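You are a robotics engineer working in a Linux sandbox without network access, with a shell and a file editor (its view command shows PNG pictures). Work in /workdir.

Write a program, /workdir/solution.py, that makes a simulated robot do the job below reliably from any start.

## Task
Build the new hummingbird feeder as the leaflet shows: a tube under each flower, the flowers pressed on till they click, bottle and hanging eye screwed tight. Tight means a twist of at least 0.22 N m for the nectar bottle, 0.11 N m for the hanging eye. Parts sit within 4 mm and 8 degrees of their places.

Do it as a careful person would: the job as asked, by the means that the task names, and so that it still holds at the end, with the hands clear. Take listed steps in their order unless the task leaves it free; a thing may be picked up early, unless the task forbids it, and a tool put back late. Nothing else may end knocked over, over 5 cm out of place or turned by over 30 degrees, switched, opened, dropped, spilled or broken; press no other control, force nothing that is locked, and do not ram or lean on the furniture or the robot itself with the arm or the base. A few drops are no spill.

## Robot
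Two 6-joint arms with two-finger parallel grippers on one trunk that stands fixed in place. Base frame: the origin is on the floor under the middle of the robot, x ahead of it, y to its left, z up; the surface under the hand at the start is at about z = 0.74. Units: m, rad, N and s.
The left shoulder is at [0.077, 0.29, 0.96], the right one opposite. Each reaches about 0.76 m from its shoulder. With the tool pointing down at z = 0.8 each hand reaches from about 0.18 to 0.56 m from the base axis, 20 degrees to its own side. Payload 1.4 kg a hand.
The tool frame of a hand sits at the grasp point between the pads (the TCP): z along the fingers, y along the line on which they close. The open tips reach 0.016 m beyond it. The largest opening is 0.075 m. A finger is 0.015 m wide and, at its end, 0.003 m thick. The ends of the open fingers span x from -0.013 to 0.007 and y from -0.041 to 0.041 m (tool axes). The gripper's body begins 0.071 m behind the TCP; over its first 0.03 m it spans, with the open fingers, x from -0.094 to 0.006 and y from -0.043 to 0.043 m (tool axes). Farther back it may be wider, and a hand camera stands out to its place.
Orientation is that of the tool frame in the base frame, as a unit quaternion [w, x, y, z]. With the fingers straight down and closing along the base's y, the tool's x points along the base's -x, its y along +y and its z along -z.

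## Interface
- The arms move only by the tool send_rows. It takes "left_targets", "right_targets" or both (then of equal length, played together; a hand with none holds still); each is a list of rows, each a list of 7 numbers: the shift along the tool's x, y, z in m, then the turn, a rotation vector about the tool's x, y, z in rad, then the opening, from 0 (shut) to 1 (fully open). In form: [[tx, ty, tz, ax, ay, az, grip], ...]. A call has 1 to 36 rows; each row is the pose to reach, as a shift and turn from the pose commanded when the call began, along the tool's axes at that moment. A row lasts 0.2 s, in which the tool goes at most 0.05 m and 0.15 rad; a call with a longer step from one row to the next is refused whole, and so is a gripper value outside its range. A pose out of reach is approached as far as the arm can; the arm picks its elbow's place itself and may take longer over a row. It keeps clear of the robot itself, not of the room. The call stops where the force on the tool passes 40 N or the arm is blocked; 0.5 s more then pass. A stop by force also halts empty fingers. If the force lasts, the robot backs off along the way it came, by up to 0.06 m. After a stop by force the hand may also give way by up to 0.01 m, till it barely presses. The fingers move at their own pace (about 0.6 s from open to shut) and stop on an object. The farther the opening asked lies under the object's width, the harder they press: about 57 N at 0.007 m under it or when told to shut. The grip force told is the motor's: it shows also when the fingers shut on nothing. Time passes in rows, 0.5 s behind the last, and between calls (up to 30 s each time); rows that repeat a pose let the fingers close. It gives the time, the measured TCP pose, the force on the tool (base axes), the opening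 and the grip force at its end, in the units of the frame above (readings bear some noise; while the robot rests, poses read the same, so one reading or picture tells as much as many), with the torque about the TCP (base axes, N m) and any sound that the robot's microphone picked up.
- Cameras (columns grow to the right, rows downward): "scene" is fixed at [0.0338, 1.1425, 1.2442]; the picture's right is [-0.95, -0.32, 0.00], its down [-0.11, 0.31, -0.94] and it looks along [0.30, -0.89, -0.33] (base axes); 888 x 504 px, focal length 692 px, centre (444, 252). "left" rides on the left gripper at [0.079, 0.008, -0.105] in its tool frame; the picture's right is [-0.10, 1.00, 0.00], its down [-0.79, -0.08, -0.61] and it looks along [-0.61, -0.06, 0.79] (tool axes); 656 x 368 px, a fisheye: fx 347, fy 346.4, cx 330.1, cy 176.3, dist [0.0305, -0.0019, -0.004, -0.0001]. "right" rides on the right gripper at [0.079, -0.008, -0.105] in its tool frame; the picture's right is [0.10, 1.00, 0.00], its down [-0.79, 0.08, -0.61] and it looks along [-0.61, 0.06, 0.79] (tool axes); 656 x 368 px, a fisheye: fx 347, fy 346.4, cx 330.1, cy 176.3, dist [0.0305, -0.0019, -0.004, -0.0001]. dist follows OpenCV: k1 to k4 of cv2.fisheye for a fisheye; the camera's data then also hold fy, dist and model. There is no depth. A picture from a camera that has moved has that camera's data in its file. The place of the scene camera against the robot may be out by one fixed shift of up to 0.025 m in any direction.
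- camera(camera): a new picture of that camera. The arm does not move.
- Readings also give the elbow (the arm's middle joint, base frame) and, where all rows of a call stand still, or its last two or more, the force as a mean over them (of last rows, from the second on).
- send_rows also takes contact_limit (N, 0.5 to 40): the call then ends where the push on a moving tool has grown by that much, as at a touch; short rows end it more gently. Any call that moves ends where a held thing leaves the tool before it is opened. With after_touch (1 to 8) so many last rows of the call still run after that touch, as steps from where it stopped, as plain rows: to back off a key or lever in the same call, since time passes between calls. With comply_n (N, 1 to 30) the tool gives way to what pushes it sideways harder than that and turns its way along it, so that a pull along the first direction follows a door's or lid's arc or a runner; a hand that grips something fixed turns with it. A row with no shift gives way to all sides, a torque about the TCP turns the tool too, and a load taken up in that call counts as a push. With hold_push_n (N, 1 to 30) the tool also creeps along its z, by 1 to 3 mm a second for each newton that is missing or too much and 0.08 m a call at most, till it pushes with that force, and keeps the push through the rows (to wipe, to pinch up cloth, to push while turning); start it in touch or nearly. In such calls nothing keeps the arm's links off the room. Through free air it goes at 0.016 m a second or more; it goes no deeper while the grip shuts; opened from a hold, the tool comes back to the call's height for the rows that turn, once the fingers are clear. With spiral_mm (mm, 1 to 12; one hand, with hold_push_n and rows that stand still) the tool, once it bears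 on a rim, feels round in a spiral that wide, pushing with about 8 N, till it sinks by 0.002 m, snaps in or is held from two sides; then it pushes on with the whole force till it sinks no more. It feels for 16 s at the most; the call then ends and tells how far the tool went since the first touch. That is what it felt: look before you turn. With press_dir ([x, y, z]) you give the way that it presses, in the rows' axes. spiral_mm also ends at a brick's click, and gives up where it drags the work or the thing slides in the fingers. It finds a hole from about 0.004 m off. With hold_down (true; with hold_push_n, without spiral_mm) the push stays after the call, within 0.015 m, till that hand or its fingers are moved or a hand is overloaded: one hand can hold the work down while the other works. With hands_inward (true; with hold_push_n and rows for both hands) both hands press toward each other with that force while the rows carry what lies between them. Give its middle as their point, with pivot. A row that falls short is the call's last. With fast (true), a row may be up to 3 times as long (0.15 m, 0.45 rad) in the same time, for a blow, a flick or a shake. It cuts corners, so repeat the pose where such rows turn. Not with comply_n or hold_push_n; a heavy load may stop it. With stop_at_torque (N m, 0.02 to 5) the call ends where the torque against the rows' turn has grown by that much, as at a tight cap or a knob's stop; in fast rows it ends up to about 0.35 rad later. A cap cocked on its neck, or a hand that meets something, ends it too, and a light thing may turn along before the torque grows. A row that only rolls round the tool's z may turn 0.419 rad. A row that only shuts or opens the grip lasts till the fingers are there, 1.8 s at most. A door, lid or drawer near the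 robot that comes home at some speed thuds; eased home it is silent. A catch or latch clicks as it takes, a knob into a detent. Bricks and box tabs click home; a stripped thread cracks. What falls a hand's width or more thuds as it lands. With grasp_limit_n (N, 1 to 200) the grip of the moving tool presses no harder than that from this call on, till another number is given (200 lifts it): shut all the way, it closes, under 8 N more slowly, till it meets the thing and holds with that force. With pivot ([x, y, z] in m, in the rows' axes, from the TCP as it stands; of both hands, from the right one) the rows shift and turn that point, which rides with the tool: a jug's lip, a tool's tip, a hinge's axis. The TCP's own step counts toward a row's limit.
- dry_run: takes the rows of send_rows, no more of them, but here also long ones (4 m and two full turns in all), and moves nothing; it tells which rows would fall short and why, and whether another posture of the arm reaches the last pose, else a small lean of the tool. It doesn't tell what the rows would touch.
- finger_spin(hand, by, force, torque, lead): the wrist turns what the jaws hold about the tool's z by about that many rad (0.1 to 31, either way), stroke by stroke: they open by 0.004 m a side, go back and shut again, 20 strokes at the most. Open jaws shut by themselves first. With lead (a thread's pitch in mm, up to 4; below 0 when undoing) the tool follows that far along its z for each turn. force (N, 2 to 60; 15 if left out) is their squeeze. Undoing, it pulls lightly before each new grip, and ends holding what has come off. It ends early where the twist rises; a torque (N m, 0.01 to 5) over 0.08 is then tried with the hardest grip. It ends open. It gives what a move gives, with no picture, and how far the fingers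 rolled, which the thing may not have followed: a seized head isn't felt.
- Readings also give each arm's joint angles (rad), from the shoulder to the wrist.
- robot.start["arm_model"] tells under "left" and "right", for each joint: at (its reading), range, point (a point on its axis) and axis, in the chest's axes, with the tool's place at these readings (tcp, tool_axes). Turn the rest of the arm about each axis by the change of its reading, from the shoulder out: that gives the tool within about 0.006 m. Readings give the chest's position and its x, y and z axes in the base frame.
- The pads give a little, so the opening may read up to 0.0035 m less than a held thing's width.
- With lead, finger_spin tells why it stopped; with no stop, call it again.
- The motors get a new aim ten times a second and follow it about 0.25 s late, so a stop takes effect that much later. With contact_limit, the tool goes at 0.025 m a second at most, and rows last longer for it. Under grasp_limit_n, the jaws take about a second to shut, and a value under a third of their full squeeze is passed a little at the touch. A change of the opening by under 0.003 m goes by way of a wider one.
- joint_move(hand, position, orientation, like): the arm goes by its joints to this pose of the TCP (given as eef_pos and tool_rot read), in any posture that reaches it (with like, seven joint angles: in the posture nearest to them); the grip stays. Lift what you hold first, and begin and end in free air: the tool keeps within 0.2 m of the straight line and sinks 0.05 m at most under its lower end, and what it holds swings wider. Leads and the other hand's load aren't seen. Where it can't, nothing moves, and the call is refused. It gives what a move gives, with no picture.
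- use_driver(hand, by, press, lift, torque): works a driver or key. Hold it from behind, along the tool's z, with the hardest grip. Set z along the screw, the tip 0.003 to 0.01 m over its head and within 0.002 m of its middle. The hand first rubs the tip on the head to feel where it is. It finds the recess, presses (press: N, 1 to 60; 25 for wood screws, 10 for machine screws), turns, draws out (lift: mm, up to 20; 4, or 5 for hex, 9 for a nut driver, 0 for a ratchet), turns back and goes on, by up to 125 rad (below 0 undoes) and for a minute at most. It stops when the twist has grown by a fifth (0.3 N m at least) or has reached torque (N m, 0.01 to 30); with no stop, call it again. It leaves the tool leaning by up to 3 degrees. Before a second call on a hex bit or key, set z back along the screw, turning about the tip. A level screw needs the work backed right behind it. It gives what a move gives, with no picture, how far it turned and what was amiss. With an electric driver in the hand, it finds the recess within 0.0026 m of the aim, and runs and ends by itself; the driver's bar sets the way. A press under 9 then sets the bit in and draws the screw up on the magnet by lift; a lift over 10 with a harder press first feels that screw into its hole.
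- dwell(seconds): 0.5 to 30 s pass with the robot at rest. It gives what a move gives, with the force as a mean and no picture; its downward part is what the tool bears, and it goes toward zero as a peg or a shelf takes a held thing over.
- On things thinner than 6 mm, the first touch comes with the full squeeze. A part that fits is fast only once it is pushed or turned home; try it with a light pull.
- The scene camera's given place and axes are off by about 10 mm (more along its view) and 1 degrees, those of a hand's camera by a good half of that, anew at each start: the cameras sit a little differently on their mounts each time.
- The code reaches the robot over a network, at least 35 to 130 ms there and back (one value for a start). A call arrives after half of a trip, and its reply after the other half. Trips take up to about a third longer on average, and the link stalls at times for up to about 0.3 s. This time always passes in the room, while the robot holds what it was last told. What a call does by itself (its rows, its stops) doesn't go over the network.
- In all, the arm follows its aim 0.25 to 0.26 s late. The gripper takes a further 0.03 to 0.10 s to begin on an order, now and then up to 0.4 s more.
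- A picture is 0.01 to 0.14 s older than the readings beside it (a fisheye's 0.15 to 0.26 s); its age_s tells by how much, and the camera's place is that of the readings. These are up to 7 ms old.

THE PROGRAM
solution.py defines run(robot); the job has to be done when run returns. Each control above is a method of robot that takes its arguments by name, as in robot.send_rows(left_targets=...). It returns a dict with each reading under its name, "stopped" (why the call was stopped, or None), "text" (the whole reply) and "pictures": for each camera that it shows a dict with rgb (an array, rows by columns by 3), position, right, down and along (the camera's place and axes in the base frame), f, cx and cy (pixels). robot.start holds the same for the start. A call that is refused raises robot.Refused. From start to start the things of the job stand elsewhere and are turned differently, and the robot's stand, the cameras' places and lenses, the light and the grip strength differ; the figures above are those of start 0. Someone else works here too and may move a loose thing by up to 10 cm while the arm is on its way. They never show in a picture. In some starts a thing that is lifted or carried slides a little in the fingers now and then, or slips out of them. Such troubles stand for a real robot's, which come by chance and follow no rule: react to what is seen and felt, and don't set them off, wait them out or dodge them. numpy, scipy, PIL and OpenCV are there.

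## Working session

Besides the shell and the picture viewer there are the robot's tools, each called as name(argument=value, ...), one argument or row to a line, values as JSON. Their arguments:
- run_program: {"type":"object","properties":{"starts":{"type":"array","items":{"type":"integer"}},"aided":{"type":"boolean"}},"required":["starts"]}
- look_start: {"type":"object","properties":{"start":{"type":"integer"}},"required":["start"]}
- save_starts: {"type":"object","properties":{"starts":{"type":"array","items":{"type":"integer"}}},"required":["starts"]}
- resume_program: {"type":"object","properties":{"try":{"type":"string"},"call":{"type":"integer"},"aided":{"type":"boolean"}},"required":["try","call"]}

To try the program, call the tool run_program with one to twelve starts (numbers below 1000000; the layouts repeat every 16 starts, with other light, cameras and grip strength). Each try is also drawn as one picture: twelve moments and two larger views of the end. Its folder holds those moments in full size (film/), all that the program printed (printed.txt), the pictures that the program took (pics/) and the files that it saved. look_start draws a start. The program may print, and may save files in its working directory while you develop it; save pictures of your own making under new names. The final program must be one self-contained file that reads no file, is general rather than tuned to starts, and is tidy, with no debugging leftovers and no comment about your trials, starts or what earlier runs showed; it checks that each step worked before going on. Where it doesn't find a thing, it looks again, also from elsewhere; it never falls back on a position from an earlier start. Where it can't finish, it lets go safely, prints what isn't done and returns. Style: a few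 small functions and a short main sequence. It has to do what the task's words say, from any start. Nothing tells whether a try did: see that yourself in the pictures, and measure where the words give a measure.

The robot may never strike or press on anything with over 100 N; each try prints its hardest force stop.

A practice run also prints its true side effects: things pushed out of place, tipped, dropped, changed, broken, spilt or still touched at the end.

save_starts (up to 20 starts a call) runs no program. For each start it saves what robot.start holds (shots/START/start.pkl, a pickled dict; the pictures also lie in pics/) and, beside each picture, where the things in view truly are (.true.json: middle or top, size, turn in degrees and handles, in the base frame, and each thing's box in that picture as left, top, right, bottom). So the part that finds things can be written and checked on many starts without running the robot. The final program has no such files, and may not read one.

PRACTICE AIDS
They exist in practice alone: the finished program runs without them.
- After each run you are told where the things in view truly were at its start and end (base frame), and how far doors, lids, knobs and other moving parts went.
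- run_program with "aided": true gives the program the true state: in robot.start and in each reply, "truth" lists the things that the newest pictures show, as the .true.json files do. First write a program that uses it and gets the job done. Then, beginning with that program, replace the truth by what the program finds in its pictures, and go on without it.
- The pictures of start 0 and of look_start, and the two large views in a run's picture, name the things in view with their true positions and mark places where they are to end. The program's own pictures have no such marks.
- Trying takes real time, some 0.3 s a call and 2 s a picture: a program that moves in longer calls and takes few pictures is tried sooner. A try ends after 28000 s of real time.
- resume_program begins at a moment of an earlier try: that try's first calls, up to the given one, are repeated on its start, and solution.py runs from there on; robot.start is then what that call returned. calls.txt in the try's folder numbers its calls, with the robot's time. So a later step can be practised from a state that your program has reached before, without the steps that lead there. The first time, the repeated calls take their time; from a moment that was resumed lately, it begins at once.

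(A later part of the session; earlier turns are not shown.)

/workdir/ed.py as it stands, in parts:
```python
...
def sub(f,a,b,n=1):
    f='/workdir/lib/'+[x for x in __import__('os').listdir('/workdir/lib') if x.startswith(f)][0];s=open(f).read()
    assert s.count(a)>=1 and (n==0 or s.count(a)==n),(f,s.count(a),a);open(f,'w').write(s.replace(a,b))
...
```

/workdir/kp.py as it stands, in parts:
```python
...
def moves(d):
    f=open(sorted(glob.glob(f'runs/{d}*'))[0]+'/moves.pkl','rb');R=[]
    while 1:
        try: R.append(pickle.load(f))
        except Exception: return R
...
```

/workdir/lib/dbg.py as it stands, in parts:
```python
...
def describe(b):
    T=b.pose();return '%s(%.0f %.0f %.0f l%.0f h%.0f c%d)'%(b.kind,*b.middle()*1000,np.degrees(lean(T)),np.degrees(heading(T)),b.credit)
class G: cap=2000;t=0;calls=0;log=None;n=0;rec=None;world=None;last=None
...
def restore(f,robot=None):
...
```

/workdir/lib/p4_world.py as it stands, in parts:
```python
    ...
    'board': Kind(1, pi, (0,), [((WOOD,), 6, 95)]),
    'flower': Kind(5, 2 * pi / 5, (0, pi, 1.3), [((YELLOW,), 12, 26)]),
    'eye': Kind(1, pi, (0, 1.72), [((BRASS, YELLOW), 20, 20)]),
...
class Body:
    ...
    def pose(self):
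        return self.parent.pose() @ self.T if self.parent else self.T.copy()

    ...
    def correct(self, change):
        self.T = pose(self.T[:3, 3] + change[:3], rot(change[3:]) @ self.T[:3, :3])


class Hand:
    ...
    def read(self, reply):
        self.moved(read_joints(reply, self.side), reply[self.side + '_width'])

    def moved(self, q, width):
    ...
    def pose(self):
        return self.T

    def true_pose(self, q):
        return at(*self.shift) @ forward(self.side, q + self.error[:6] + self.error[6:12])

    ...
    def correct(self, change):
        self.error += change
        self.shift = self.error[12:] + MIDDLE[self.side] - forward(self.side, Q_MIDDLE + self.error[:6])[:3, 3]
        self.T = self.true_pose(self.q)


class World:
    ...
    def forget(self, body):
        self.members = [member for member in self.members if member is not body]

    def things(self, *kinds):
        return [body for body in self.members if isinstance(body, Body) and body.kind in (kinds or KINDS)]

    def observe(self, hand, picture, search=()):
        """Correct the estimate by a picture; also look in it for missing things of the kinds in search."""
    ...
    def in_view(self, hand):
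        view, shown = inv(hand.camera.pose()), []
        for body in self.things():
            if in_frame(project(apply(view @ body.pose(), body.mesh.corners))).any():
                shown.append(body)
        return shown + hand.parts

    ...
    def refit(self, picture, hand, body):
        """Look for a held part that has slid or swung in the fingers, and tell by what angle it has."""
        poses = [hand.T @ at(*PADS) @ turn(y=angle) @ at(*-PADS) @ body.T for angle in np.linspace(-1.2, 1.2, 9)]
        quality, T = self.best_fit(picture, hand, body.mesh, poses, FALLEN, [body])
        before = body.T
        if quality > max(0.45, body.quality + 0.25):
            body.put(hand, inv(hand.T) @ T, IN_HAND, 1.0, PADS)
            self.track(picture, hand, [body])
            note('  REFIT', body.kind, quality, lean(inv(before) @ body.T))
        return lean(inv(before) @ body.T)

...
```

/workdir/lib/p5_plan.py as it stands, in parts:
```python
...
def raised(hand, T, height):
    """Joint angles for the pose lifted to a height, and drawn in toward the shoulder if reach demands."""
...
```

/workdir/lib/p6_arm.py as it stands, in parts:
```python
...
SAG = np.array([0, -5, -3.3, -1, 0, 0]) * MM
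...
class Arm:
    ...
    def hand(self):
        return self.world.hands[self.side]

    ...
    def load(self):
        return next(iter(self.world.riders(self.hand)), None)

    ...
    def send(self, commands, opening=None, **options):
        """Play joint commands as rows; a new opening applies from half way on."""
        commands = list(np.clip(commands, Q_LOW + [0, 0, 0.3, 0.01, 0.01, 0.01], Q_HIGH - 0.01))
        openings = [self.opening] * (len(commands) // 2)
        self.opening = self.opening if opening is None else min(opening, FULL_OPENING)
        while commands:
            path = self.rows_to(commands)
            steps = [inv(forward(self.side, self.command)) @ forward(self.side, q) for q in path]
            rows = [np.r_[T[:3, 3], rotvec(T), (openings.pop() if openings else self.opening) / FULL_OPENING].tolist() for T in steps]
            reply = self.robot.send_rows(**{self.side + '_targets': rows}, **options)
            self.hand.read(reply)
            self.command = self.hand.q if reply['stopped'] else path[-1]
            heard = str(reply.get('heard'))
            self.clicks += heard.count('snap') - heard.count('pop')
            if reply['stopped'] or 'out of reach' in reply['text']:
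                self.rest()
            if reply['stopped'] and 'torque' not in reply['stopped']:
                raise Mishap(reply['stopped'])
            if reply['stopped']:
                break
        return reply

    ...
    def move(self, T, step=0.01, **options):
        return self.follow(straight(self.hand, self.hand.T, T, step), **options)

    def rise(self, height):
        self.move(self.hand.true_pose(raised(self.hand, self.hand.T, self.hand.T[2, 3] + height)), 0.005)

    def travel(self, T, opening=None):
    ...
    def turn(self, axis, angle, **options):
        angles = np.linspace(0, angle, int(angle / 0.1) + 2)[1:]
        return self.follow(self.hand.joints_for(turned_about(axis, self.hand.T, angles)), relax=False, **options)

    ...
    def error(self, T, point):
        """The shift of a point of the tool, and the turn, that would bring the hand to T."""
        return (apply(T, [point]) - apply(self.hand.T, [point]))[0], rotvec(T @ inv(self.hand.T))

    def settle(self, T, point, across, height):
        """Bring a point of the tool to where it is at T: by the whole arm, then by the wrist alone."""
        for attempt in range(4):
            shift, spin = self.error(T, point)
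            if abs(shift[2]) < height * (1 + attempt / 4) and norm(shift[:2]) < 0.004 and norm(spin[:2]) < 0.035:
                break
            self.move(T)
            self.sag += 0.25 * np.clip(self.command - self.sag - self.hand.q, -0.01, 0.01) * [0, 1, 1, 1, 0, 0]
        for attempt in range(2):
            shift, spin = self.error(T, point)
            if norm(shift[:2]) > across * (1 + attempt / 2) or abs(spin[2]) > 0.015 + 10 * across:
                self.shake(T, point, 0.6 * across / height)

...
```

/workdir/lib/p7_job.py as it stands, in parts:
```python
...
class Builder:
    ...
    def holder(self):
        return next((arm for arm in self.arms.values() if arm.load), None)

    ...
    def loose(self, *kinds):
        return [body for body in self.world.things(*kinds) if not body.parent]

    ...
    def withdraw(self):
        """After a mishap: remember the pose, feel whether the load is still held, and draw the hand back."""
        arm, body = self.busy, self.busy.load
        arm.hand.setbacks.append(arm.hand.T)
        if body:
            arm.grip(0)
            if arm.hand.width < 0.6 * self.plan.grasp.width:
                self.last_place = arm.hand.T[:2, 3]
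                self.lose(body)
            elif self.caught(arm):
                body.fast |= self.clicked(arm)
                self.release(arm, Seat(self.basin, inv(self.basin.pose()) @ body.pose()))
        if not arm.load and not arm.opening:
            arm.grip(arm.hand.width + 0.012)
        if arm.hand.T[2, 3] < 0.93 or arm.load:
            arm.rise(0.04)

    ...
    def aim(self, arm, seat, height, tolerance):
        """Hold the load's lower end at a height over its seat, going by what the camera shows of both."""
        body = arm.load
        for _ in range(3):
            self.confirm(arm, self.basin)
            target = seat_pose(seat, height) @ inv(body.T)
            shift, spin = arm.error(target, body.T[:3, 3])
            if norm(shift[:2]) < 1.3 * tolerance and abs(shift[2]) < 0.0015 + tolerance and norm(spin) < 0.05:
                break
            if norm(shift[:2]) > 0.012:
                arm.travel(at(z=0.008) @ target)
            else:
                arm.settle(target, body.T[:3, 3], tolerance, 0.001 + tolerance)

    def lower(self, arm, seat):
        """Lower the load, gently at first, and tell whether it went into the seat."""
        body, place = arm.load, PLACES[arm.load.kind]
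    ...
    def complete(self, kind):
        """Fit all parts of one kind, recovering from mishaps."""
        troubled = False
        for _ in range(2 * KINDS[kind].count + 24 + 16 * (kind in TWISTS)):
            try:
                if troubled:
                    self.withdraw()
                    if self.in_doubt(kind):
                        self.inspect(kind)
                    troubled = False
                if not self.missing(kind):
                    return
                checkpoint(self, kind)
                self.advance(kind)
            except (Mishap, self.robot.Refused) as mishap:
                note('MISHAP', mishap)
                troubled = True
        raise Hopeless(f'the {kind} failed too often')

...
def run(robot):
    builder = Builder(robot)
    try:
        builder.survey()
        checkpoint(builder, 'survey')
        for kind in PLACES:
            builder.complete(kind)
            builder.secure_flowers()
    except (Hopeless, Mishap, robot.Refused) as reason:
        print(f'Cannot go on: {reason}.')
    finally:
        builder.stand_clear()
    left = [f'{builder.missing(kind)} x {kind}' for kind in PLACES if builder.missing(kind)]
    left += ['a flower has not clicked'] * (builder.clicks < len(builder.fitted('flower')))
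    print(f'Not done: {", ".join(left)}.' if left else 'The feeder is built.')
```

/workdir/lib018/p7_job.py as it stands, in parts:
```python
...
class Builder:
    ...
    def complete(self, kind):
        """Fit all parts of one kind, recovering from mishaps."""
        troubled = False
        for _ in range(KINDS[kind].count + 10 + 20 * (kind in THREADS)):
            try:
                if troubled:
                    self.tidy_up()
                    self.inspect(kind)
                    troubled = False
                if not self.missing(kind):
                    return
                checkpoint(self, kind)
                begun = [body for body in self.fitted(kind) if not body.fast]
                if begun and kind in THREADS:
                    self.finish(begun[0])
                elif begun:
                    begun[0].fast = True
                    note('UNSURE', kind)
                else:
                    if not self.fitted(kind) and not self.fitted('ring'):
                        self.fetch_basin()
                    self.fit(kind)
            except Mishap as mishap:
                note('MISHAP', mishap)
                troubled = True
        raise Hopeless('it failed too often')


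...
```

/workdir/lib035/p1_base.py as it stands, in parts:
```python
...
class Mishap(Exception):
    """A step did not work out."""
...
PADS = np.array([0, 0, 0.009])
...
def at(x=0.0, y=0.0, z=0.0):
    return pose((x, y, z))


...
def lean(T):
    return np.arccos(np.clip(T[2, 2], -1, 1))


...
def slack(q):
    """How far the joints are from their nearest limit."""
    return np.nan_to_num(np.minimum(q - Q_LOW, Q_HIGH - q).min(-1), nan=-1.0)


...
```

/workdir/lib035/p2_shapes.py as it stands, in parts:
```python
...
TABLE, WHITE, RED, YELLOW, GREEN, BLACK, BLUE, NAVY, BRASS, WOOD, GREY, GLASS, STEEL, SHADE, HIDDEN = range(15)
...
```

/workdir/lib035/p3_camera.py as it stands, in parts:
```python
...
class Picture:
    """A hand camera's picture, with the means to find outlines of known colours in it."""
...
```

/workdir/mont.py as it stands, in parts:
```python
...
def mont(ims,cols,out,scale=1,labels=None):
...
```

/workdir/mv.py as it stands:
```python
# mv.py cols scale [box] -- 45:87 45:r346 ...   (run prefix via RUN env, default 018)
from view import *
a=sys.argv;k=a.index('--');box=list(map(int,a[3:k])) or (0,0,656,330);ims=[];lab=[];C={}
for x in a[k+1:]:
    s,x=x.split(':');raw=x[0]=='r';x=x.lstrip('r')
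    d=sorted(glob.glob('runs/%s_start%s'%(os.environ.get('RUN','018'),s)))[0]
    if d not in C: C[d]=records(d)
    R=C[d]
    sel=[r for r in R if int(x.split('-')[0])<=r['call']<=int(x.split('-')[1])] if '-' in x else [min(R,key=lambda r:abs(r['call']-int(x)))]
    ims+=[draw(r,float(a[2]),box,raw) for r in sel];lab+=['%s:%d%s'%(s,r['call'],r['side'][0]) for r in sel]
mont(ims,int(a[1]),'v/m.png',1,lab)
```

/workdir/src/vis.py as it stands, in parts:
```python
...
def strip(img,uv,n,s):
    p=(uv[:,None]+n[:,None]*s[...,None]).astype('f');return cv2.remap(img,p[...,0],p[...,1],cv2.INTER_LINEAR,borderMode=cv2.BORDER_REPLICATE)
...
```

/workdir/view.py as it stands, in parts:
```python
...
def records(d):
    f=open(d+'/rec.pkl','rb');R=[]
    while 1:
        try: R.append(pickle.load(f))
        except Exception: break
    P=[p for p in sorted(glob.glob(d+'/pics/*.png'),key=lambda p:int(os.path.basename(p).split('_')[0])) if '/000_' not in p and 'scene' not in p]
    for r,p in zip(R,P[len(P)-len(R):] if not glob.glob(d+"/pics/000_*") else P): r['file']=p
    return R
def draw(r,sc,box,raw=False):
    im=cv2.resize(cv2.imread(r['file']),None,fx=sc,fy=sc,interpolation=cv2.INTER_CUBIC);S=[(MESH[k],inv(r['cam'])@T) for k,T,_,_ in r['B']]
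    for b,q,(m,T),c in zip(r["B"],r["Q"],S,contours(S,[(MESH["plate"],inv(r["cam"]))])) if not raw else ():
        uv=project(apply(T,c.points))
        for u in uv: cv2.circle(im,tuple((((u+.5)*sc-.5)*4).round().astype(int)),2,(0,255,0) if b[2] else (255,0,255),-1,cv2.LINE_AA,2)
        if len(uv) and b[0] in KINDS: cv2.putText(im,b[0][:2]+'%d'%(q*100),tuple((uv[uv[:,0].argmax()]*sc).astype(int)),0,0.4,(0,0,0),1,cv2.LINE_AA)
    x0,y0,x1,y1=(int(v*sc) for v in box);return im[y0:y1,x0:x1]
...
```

View /workdir/v/m.png

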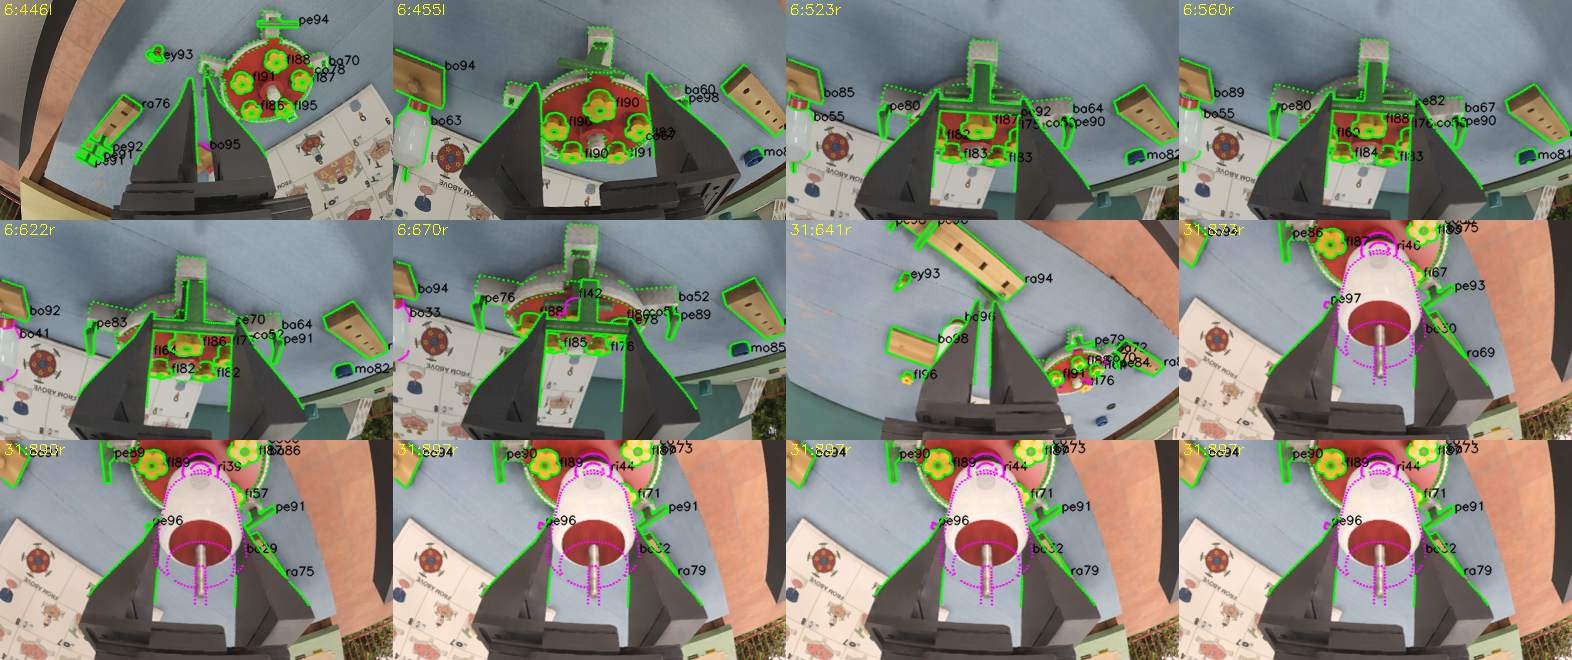

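```bash
cd /workdir && awk '$1>=755 && $1<905' runs/036_start31/log.txt | cut -c1-130 | head -32; RUN=036 python mv.py 4 0.6 0 0 656 368 -- 31:765-800
```

```text
760 t1222   aimed [0.1 -0.6 19.0] 2.5 5.6 q0.70
761 t1224   down 9.0 [-0.9 1.0 6.9]
762 t1226   down 0 [-1.1 0.8 -0.9]
766 t1230   after [-0.3 0.4 -1.1] 1.4 q0.82 True
766 t1230 PICK bottle(473 -180 806 l0 h1 c2) right tilt 7 w56 o75 cost 0.0 
779 t1252   width 54.4
781 t1255   held w 53.6 [6.7 0.7 79.8] q0.29
781 t1255 FIT [347.1 16.8] right tilt 7 r425 q3 1.25 q5 -0.0 q6 -0.0
807 t1297   aimed [1.3 3.6 15.9] -0.0 21.4 q0.31
808 t1299   down 0 [1.8 4.2 15.2]
809 t1299   touched [2.2 3.9 15.8] [-4.3 1.0]
831 t1335   aimed [3.2 5.1 15.6] -1.0 28.9 q0.30
832 t1338   down 0 [3.0 5.3 15.2]
833 t1338   touched [2.4 3.9 15.7] [-4.5 0.8]
855 t1374   aimed [2.3 4.7 15.5] -0.8 24.5 q0.34
856 t1377   down 0 [1.7 3.7 13.3]
857 t1377   touched [2.2 3.8 15.5] [-4.3 0.9]
879 t1414   aimed [4.5 7.1 15.1] -1.7 34.9 q0.30
880 t1417   down 0 [4.7 6.9 10.6]
881 t1417   touched [3.3 5.3 14.8] [-6.1 1.0]
903 t1453   aimed [1.7 3.8 12.3] -2.4 19.8 q0.33
904 t1455   reply send_rows stopped in row 6 (right hand): the arm was blocked; the commanded pose is now the measured {}
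```

View /workdir/v/m.png

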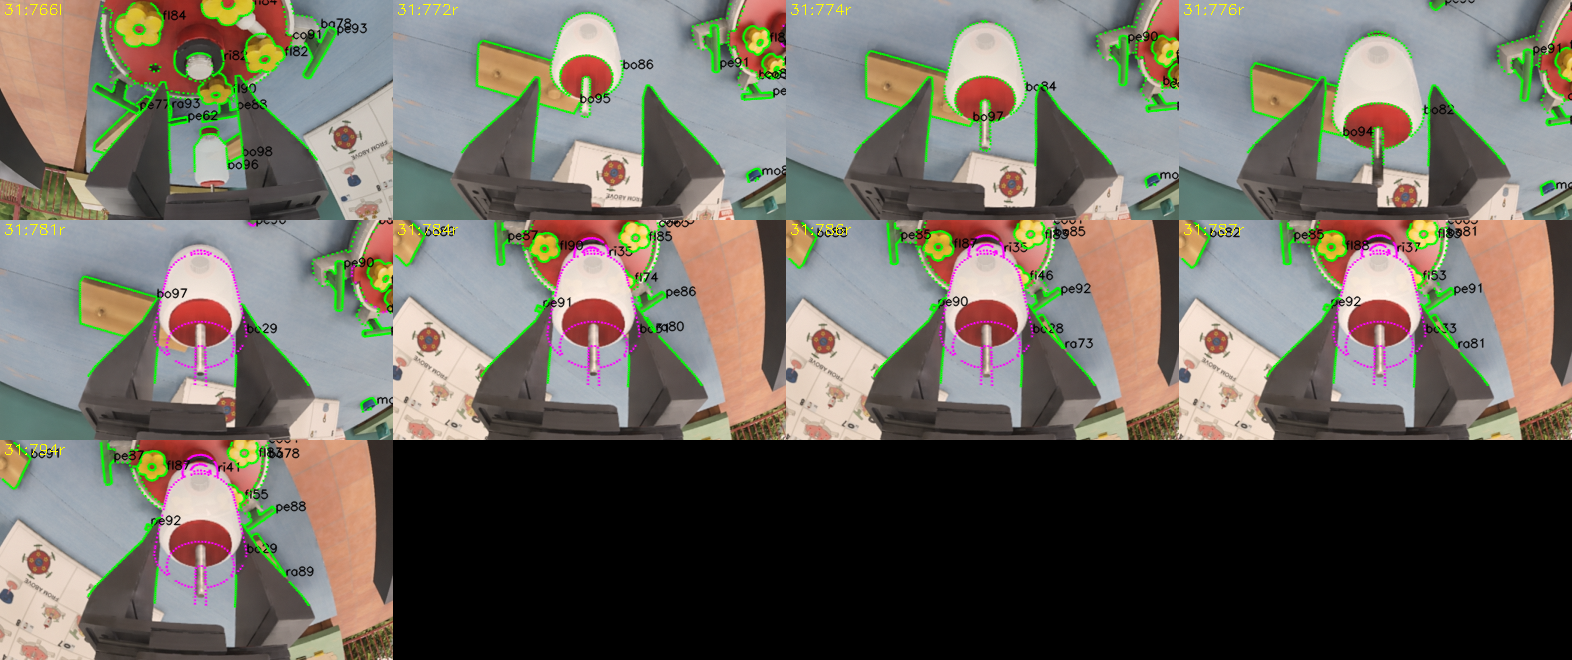

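```bash
cd /workdir && sed -n 75,180p lib/p3_camera.py; cat view.py | head -40; ls runs/036_start31/state_07*
```

```text
    def __init__(self, rgb):
        self.rgb = np.asarray(rgb, 'f')
        self.light = np.log(cv2.GaussianBlur(self.rgb, (0, 0), 0.6) + 8)
        cells = [((plane - low) / step + 0.5).astype(int)
                 for plane, low, step in zip(relative_shades(self.light), SHADES_LOW, SHADES_STEP)]
        self.shade = np.ravel_multi_index(cells, SHADES, mode='clip')

    def belief(self, pixels, colour, rival):
        """How surely the pixels have the colour rather than the rival's or the table's."""
        x, y = np.moveaxis(np.clip(pixels + 0.5, 0, SIZE - 1).astype(int), -1, 0)
        shade = self.shade[y, x]
        own = DENSITY[colour, shade]
        return own / (own + DENSITY[rival, shade] + 0.3 * DENSITY[TABLE, shade] + 0.03)

    def mask(self, colours, odds):
        """Where one of the colours is that many times as likely as any other."""
        own, other = DENSITY[list(colours)].max(0), np.delete(DENSITY, colours, 0).max(0)
        return ((own > odds * other) & (own > DENSITY[TABLE] * (TABLE not in colours) + 0.03))[self.shade].astype(np.uint8)

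    def likeness(self, mesh, T):
        """How well the colours agree where each of the poses T would show the mesh."""
        dots, quads = apply(T, mesh.dots[:200]), mesh.dot_quads[:200]
        front = (mesh.normals[quads] @ T[:, :3, :3].transpose(0, 2, 1) * dots).sum(2) < 0
        colours = mesh.colours[quads]
        weight = front / np.sqrt(np.bincount(colours)[colours])
        return (self.belief(project(dots), colours, WHITE * (colours != WHITE)) * weight).sum(1) / weight.sum(1)

    def edge_offsets(self, pixels, contour, reach):
        """How far along its normal the true edge lies from each pixel, how sharp it is, and whether its colours are right."""
        normals, steps = contour.normals[:, None], np.arange(-reach - 3, reach + 4)
        where = pixels[:, None] + normals * steps[:, None]
        drop = fall(self.belief(where, contour.inside[:, None], contour.outside[:, None]))
        best = (drop + 0.4 * np.tanh(4 * norm(fall(sample(self.light, where)), axis=2)) - 0.03 * abs(steps[3:-3])).argmax(1)
        offsets, fine = steps[3 + best].astype(float), np.arange(-2.5, 2.6, 0.5)
        for _ in range(2):
            strip = sample(self.rgb, pixels[:, None] + normals * (offsets[:, None] + fine)[..., None])
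            change = strip[:, -3:].mean(1) - strip[:, :3].mean(1)
            slope = np.maximum((np.diff(strip, axis=1) * change[:, None]).sum(2), 0) ** 2 + 1e-9
            offsets += slope @ (fine[1:] - 0.25) / slope.sum(1)
        contrast = (norm(change, axis=1) + 1.5 * change.std(1)) / norm(strip.mean(1), axis=1)
        return offsets, np.clip(contrast * 10 - 0.6, 0, 1), drop.max(1) > 0.35

    def seek(self, pixels, flow, contour, root):
        """The twist, among many drawn from the expected spread, that lays the contour best on its colours."""
        some = slice(None, None, len(pixels) // 60 + 1)
        pixels, flow, (_, normals, inside, outside) = pixels[some], flow[some] @ root, (a[some] for a in contour)
        spread = np.sqrt((flow ** 2).sum((1, 2)).mean())
        draws = np.random.default_rng(0).normal(size=(int(np.clip(8 * spread ** 2, 60, 900)), 6))
        best, draws[0] = np.zeros(6), 0
        for tries in (draws * 1.3, draws[:150] * 0.4, draws[:100] * 0.15):
            tries = tries + best
            moved = pixels + (flow @ tries.T).transpose(2, 0, 1)
            within, beyond = moved - 2 * normals, moved + 2 * normals
            score = self.belief(within, inside, outside) - self.belief(beyond, inside, outside)
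            score += 0.4 * np.tanh(4 * norm(sample(self.light, within) - sample(self.light, beyond), axis=2))
            best = tries[(score.mean(1) - 0.004 * (tries ** 2).sum(1)).argmax()]
        return root @ best

    def match(self, contour, T, camera, covariance):
        """Fit the contour of a body at pose T to the picture; twists are about the base's origin."""
        points, view = apply(T, contour.points), inv(camera)
        pixels = project(apply(view, points))
        flow = np.stack([project(apply(view, points + d)) - pixels for d in np.eye(3) * 1e-6], -1) / 1e-6
        flow = np.concatenate([flow, -flow @ skew(points)], -1)
        J = np.c_[(flow * contour.normals[..., None]).sum(1), contour.normals, np.ones(len(points))]
        values, vectors = np.linalg.eigh(covariance)
        twist = self.seek(pixels, flow, contour, vectors * np.sqrt(np.maximum(values, 0)))
        for reach, sigma in ((5, 2.0), (3, 1.0), (2, 0.6)):
            offsets, sharp, coloured = self.edge_offsets(pixels + flow @ twist, contour, reach)
            weights = sharp * (0.3 + 0.7 * coloured) / (sigma ** 2 + offsets ** 2) / (1.5 + len(points) / 100)
            H, g = J.T @ (J * weights[:, None]), J.T @ (weights * (offsets + J[:, :6] @ twist))
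            common = H[:6, 6:] @ inv(H[6:, 6:] + np.diag(EDGE_BIAS ** -2))
            weight, pull = H[:6, :6] - common @ H[6:, :6], g[:6] - common @ g[6:]
            twist = covariance @ np.linalg.solve(np.eye(6) + weight @ covariance, pull)
        hits = sharp * np.exp(-(offsets / 1.5) ** 2)
        return Match(twist, weight, pull, np.mean(hits * (1 + coloured) / 2), np.mean(hits * coloured))


def cast(scene, pixels):
    """Index of the nearest (mesh, pose) under each pixel, its depth and its colour."""
    rays = pixel_rays(pixels)
    hits = np.array([mesh.cast(T, rays) for mesh, T in scene])
    nearest = hits[:, 0].argmin(0)
    depth, colour = hits[nearest, :, np.arange(len(rays))].T
    return np.where(depth < 9, nearest, -1), depth, np.where(depth < 9, colour, TABLE).astype(int)


def contours(wanted, others=()):
    """The visible contour of each wanted (mesh, pose in the camera), in the mesh's frame."""
    samples = []
    for k, (mesh, T) in enumerate(wanted):
        points, along = mesh.contour(T)
        keep = in_frame(project(apply(T, points)))
        samples.append((np.full(keep.sum(), k), points[keep], apply(T, points[keep]), along[keep] @ T[:3, :3].T))
    owner, points, seen, along = map(np.concatenate, zip(*samples))
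    pixels, distance = project(seen), norm(seen, axis=1)
    normals = unit(project(seen + along * 1e-5) - pixels)[:, ::-1] * [1, -1]
    probes = np.vstack([pixels + normals * step for step in (-2, -0.3, 0.3, 2)])
    body, depth, colour = (a.reshape(4, -1) for a in cast([*wanted, *others], probes))
    own = (body[1:3] == owner) & (abs(depth[1:3] - distance) < 0.008) & (colour[1:3] < SHADE)
    flip = own[1] & ~own[0]
    normals[flip], colour[:, flip] = -normals[flip], colour[::-1, flip]
    good = (own.any(0) & (colour[0] == colour[1]) & (colour[2] == colour[3]) & (colour[1] != colour[2])
            & (colour[2] != HIDDEN) & (depth[1:3].min(0) > distance - 0.008))
    return [Contour(*(a[good & (owner == k)] for a in (points, normals, colour[0], colour[3])))
            for k in range(len(wanted))]
# view.py run cols scale [x0 y0 x1 y1] -- calls   (a-b ranges allowed; prefix r = raw)
from load import *
load(globals(),4);exec(open('lib/dbg.py').read())
def records(d):
    f=open(d+'/rec.pkl','rb');R=[]
    while 1:
        try: R.append(pickle.load(f))
        except Exception: break
    P=[p for p in sorted(glob.glob(d+'/pics/*.png'),key=lambda p:int(os.path.basename(p).split('_')[0])) if '/000_' not in p and 'scene' not in p]
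    for r,p in zip(R,P[len(P)-len(R):] if not glob.glob(d+"/pics/000_*") else P): r['file']=p
    return R
def draw(r,sc,box,raw=False):
    im=cv2.resize(cv2.imread(r['file']),None,fx=sc,fy=sc,interpolation=cv2.INTER_CUBIC);S=[(MESH[k],inv(r['cam'])@T) for k,T,_,_ in r['B']]
    for b,q,(m,T),c in zip(r["B"],r["Q"],S,contours(S,[(MESH["plate"],inv(r["cam"]))])) if not raw else ():
        uv=project(apply(T,c.points))
        for u in uv: cv2.circle(im,tuple((((u+.5)*sc-.5)*4).round().astype(int)),2,(0,255,0) if b[2] else (255,0,255),-1,cv2.LINE_AA,2)
        if len(uv) and b[0] in KINDS: cv2.putText(im,b[0][:2]+'%d'%(q*100),tuple((uv[uv[:,0].argmax()]*sc).astype(int)),0,0.4,(0,0,0),1,cv2.LINE_AA)
    x0,y0,x1,y1=(int(v*sc) for v in box);return im[y0:y1,x0:x1]
if __name__=='__main__':
    a=sys.argv;k=a.index('--');d=sorted(glob.glob(f'runs/{a[1]}*'))[0];R=records(d);box=list(map(int,a[4:k])) or (0,0,656,330);ims=[];lab=[]
    for x in a[k+1:]:
        raw=x[0]=='r';x=x.lstrip('r')
        sel=[r for r in R if int(x.split('-')[0])<=r['call']<=int(x.split('-')[1])] if '-' in x else [min(R,key=lambda r:abs(r['call']-int(x)))]
        ims+=[draw(r,float(a[3]),box,raw) for r in sel];lab+=['%d%s'%(r['call'],r['side'][0]) for r in sel]
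    mont(ims,int(a[2]),'v/m.png',1,lab)
runs/036_start31/state_0710_perch.pkl
runs/036_start31/state_0726_perch.pkl
runs/036_start31/state_0729_ring.pkl
runs/036_start31/state_0745_ring.pkl
runs/036_start31/state_0766_bottle.pkl
runs/036_start31/state_0781_bottle.pkl
```

```bash
cd /workdir && python - <<'E'
from ed import *
sub('p4',"""        poses = [hand.T @ at(*PADS) @ turn(y=angle) @ at(*-PADS) @ body.T for angle in np.linspace(-1.2, 1.2, 9)]
""","""        poses = [at(z=-slide) @ hand.T @ at(*PADS) @ turn(y=angle) @ at(*-PADS) @ body.T
                 for slide, angle in product(np.arange(5) * 0.004, np.linspace(-1.2, 1.2, 9))]
""")
sub('p6',"""            self.sag += 0.25 * np.clip(self.command - self.sag - self.hand.q, -0.01, 0.01) * [0, 1, 1, 1, 0, 0]
""","""            change = 0.25 * np.clip(self.command - self.sag - self.hand.q, -0.01, 0.01) * [0, 1, 1, 1, 0, 0]
            self.sag = np.clip(self.sag + change, SAG - 0.009, SAG + 0.009)
""")
E
cat > rf.py <<'E'
from view import *
load(globals());exec(open('lib/dbg.py').read());G.log=sys.stdout
R=records('runs/036_start31')
for c in (781,784,794):
    b=restore('036_start31/state_0781*');w=b.world;h=w.hands['right'];r=[r for r in R if r['call']==c][0]
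    h.moved(r['q'],r['w']);p=Picture(cv2.imread(r['file'])[:,:,::-1]);body=b.holder.load;w.observe(h,p);T=body.T.copy();t=time.time()
    print(body.quality,w.refit(p,h,body),body.quality,body.seen,(body.T-T)[:3,3]*1000,time.time()-t)
E
python rf.py; python - <<'E'
import glob,re,pickle,numpy as np
D=dict(cover=37,tube=20,flower=8.5,perch=14.5,ring=15,bottle=4.5,moat=34.5,eye=3.5)
S=[]
for d in sorted(glob.glob('runs/025_*')+glob.glob('runs/035_*')+glob.glob('runs/024_*')):
    for l in open(d+'/log.txt'):
        w=l.split()
        if len(w)<3: continue
        if w[2]=='PICK': kind=w[3].split('(')[0]
        if w[2]=='aimed':
            v=np.array(re.findall(r'\[(.*?)\]',l)[0].split(),float)-[0,0,D[kind]+3]
            if np.hypot(*v[:2])>2.5 or abs(v[2])>3.5: print(d[5:],w[0],kind,v,w[-1])
        if w[2]=='held' and float(w[-1][1:])<.45: print('HELD',d[5:],kind,l.strip())
    f=open(d+'/moves.pkl','rb')
    while 1:
        try: S.append(pickle.load(f)[5])
        except EOFError: break
print(np.percentile(S,[0.1,1,50,99,99.9],axis=0).T[1:4]*1000)
E
```

```text
781 t0   REFIT bottle 888.6 34.0
0.2886993313638078 0.03395417955253745 0.8884621214609044 True [ 1.23 -0.2  15.51] 0.5536379814147949
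781 t0   REFIT bottle 882.7 32.9
0.31461994870069715 0.03291912190391376 0.8801549147655541 True [ 1.37 -0.19 15.46] 0.5208854675292969
781 t0   REFIT bottle 911.3 6.2
0.3298968063229183 0.006249124460807933 0.9019102633344136 True [ 4.62 -0.69 14.94] 0.5512783527374268
024_start62 573 perch [8.4 8.6 6.3] q0.78
024_start62 585 perch [10.   9.7  3.2] q0.79
024_start62 601 perch [9.  8.8 2.4] q0.85
024_start62 613 perch [10.5 10.2  2.3] q0.86
024_start62 629 perch [8.6 7.  1.9] q0.87
024_start62 641 perch [12.1 10.7  2.5] q0.87
024_start62 653 perch [10.2  8.6  2. ] q0.86
024_start62 665 perch [9.  9.4 3.3] q0.86
024_start62 689 perch [ 7.5  7.2 -2.5] q0.84
024_start62 701 perch [11.   9.9  3.6] q0.86
024_start62 743 perch [-28.7 -23.6   6. ] q0.83
024_start63 350 flower [ 2.5  0.6 -3.2] q0.79
024_start63 390 flower [-2.4 -3.3 -1.7] q0.82
025_start67 452 flower [-2.9 -2.4 -1.7] q0.83
025_start68 175 tube [-0.3 -2.5 -0.9] q0.68
025_start69 607 bottle [-2.5 -1.5  1. ] q0.66
035_start100 184 tube [ 6.8 -7.1 34.7] q0.23
035_start100 432 tube [ 2.  -2.6 -0.9] q0.65
035_start100 474 tube [ 2.4 -1.5 -0.5] q0.81
035_start100 1000 perch [2.6 0.  0.2] q0.94
035_start83 288 flower [-2.7 -2.2  0.1] q0.87
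[[-12.81970471 -10.79478721  -4.41102601   5.26552551  27.5746084 ]
 [-14.68459537 -10.22554576  -3.3          3.67512465  15.87670137]
 [-14.88776821  -9.45113454  -1.20800532   5.79940427  59.81474916]]
```

```bash
cd /workdir && python - <<'E'
from ed import *
sub('p4',"np.arange(5) * 0.004","np.arange(7) * 0.004")
sub('p7',"""                arm.settle(target, body.T[:3, 3], tolerance, 0.001 + tolerance)
""","""                arm.settle(target, body.T[:3, 3], tolerance, 0.001 + tolerance)
        if norm(arm.error(target, body.T[:3, 3])[0]) > 0.0045 + tolerance:
            raise Mishap(f'the {body.kind} did not get over its seat')
""")
sub('p6',"""            reply = self.robot.send_rows(**{self.side + '_targets': rows}, **options)
""","""            try:
                reply = self.robot.send_rows(**{self.side + '_targets': rows}, **options)
            except self.robot.Refused as refusal:
                raise Mishap(refusal) from refusal
""")
sub('p6',"""        self.move(self.hand.true_pose(raised(self.hand, self.hand.T, self.hand.T[2, 3] + height)), 0.005)
""","""        q = raised(self.hand, self.hand.T, self.hand.T[2, 3] + height)
        if slack(q) > 0:
            self.move(self.hand.true_pose(q), 0.005)
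""")
s=open('lib/p7_job.py').read()
s=s.replace('(Mishap, self.robot.Refused) as','Mishap as').replace(', self.robot.Refused)',')').replace(', robot.Refused)',')')
s=s.replace("if arm.hand.T[2, 3] < 0.93 or arm.load:","if arm.hand.T[2, 3] < (1.02 if arm.load else 0.93):")
open('lib/p7_job.py','w').write(s)
E
grep -n "Refused" lib/p*.py; grep -E "PICK|SET|DROP" runs/036_start21/log.txt | awk '$1>270 && $1<730' | cut -c1-120;  RUN=036 python mv.py 4 0.6 0 0 656 368 -- 21:436-520
```

```text
lib/p6_arm.py:52:            except self.robot.Refused as refusal:
lib/p6_arm.py:71:        with suppress(self.robot.Refused):
275 t416 PICK flower(431 -535 749 l0 h19 c2) right tilt 7 w30 o49 cost 0.0 
287 t434 DROP flower(454 -207 850 l1 h73 c2)
298 t450 PICK flower(380 -378 749 l0 h52 c2) right tilt 7 w30 o49 cost 0.0 
324 t487 PICK flower(236 -503 749 l0 h67 c2) right tilt 0 w30 o49 cost 0.1 
351 t526 PICK flower(442 -348 749 l0 h91 c2) right tilt 14 w30 o49 cost 0.1 
386 t569 PICK flower(560 -49 749 l1 h68 c2) right tilt 28 w30 o49 cost 0.6 
417 t611 PICK basin(389 -142 773 l0 h20 c2) right tilt 21 w18 o37 cost 0.4 TO TABLE
428 t624 SET [480.0 25.0] lean 0 right tilt 19 r529 q3 0.87 q5 -0.1 q6 -0.1
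443 t650 PICK flower(461 -199 755 l72 h-47 c2) right tilt 42 w30 o49 cost 2.5 
451 t668 PICK flower(561 -42 749 l0 h79 c1) right tilt 28 w30 o43 cost 9.1 
458 t686 PICK flower(559 -44 749 l0 h64 c1) right tilt 28 w30 o39 cost 11.4 
482 t739 PICK flower(558 -46 754 l66 h101 c1) right tilt 35 w31 o44 cost 16.9 TO TABLE
497 t775 PICK flower(558 -46 754 l62 h102 c1) right tilt 52 w30 o49 cost 17.7 TO TABLE
513 t813 PICK flower(559 -46 754 l63 h105 c1) right tilt 35 w31 o44 cost 17.7 TO TABLE
521 t835 PICK flower(561 -43 749 l0 h70 c1) right tilt 21 w30 o49 cost 12.9 
536 t869 PICK basin(464 10 773 l0 h29 c2) left tilt 14 w18 o37 cost 0.2 TO TABLE
552 t895 SET [385.0 -90.0] lean 0 left tilt 13 r505 q3 0.95 q5 0.1 q6 0.2
566 t916 PICK flower(558 -45 754 l72 h102 c2) left tilt 54 w32 o51 cost 9.6 TO TABLE
582 t957 PICK flower(557 -45 754 l62 h105 c1) right tilt 21 w30 o49 cost 9.3 TO TABLE
590 t979 PICK flower(560 -44 749 l0 h72 c1) left tilt 35 w30 o49 cost 1.1 
603 t1009 PICK flower(559 -43 749 l0 h65 c1) left tilt 35 w30 o49 cost 1.0 
618 t1040 PICK flower(560 -43 749 l0 h71 c1) right tilt 28 w30 o49 cost 1.4 
631 t1066 PICK flower(557 -45 754 l59 h107 c1) right tilt 21 w30 o49 cost 10.2 TO TABLE
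645 t1099 PICK flower(558 -46 754 l59 h108 c1) right tilt 53 w31 o50 cost 10.3 TO TABLE
659 t1131 PICK flower(558 -45 754 l61 h107 c1) left tilt 54 w31 o50 cost 8.3 TO TABLE
680 t1182 PICK flower(557 -46 754 l59 h105 c1) right tilt 42 w30 o49 cost 10.6 TO TABLE
687 t1202 PICK flower(560 -43 749 l0 h74 c1) right tilt 28 w30 o49 cost 1.5 
702 t1231 PICK flower(558 -46 754 l60 h106 c1) right tilt 21 w30 o49 cost 11.1 TO TABLE
717 t1266 PICK flower(558 -46 754 l59 h106 c1) right tilt 54 w31 o50 cost 11.5 TO TABLE
726 t1287 PICK flower(560 -44 749 l0 h76 c1) right tilt 28 w30 o49 cost 1.9 
```

View /workdir/v/m.png

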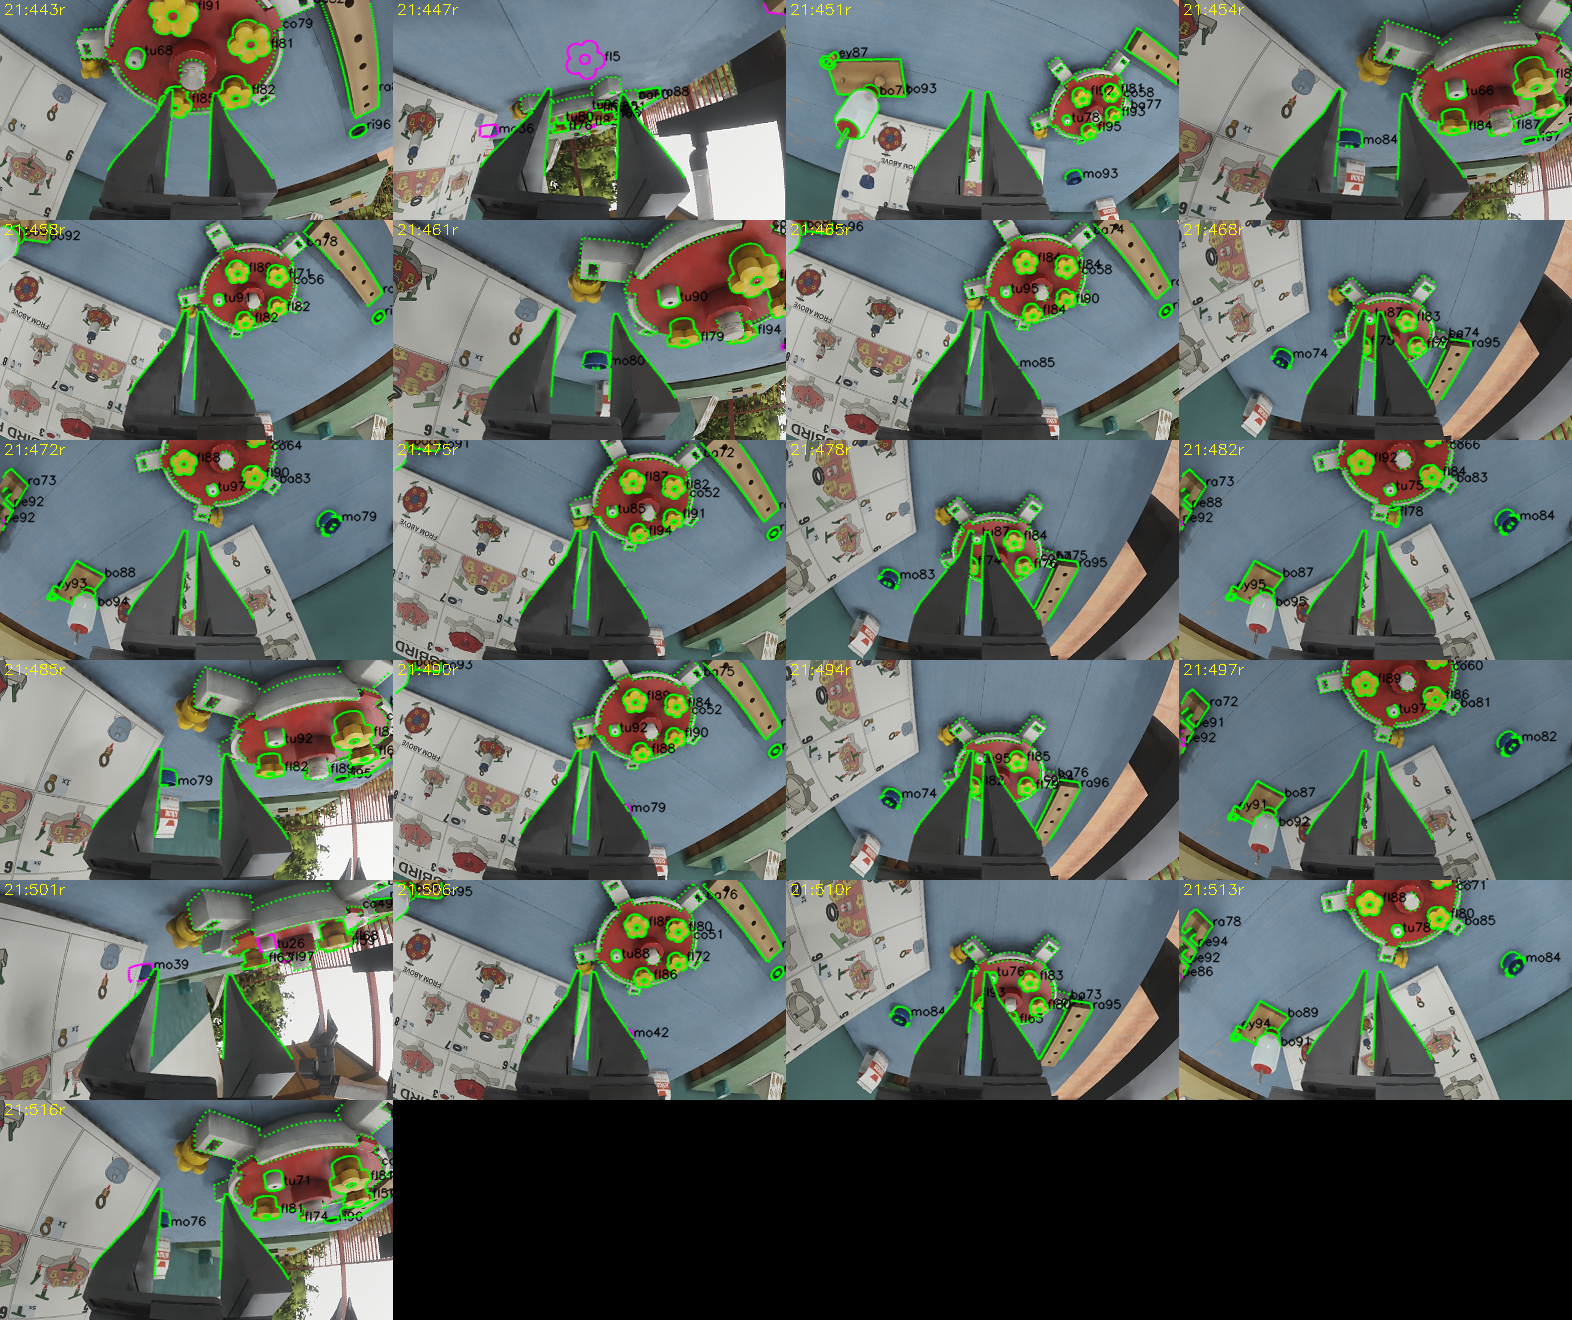

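```bash
cd /workdir && RUN=036 python mv.py 6 1.6 250 20 410 180 -- 21:569 21:585 21:596 21:610 21:621 21:634 21:649 21:666 21:683 21:691 21:705 21:721
```

```text
(no output)
```

View /workdir/v/m.png

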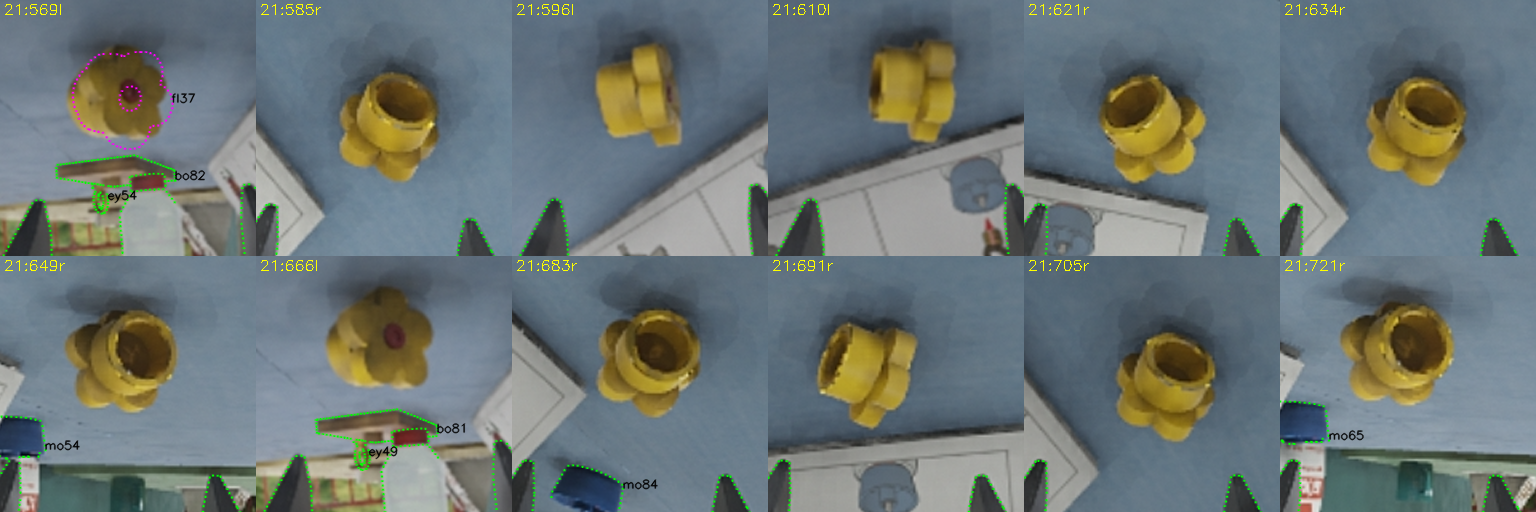

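```bash
cd /workdir && python - <<'E'
from ed import *
sub('p4',"(0, pi, 1.3), [((YELLOW,)","(0, pi, 1.3, pi / 2), [((YELLOW,)")
E
cat > rd.py <<'E'
# rd.py RUNDIR statecall kind calls... : rediscover the loose thing of that kind in recorded pictures
from view import *
load(globals());exec(open('lib/dbg.py').read());G.log=sys.stdout
d,sc,kind=sys.argv[1:4];R=records('runs/'+d);ims=[];lab=[]
for c in map(int,sys.argv[4:]):
    r=min(R,key=lambda r:abs(r['call']-c))
    b=restore(d+'/state_%04d*'%int(sc));w=b.world;h=w.hands[r['side']]
    h.moved(r['q'],r['w']);h.correct(r['err']-h.error);p=Picture(cv2.imread(r['file'])[:,:,::-1])
    for x in b.loose(kind):
        if lean(x.T)>.2 or x.credit<2: w.forget(x)
    old=w.things();w.observe(h,p,[kind]);print(r['call'],[describe(x)+' q%.2f'%x.quality for x in w.things(kind) if x not in old])
    B=w.in_view(h);ims.append(draw(dict(r,cam=h.camera.pose(),B=[(x.kind,x.pose(),x.seen,0) for x in B],Q=[x.quality for x in B]),float(os.environ.get('S',1.6)),eval(os.environ.get('BOX','250,20,410,180'))));lab.append(str(c))
mont(ims,int(os.environ.get('C',6)),'v/m.png',1,lab)
E
python rd.py 036_start21 566 flower 569 585 596 610 621 634 649 666 683 691 705 721 582 590; grep -E "PICK|SET|DROP" runs/036_start29/log.txt | awk '$1>120 && $1<460' | cut -c1-120; RUN=036 python mv.py 4 1.2 170 0 490 250 -- 29:134 29:229 29:232 29:270 29:273 29:314 29:317 29:361
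```

```text
569 []
585 []
596 []
610 []
621 []
634 []
649 []
666 []
683 []
691 []
705 []
721 []
582 ['flower(557 -46 754 l62 h104 c1) q0.87']
590 []
127 t203 DROP tube(381 -16 814 l1 h-33 c2)
146 t239 PICK tube(564 324 756 l0 h-4 c2) left tilt 7 w14 o46 cost -0.0 
181 t300 PICK tube(332 338 756 l0 h-1 c2) left tilt 21 w14 o46 cost 0.4 
229 t383 PICK tube(390 13 756 l0 h0 c1) right tilt 0 w14 o33 cost 2.3 
270 t470 PICK tube(391 13 756 l0 h-0 c1) right tilt 0 w14 o33 cost 3.0 
311 t563 PICK tube(390 13 756 l0 h1 c1) left tilt 35 w14 o33 cost 3.2 
358 t670 PICK tube(390 13 756 l0 h1 c1) right tilt 14 w14 o33 cost 3.4 
399 t763 PICK tube(390 14 756 l0 h-0 c1) left tilt 35 w14 o46 cost 3.7 
446 t871 PICK tube(390 14 756 l0 h2 c1) right tilt -7 w14 o33 cost 3.8 
```

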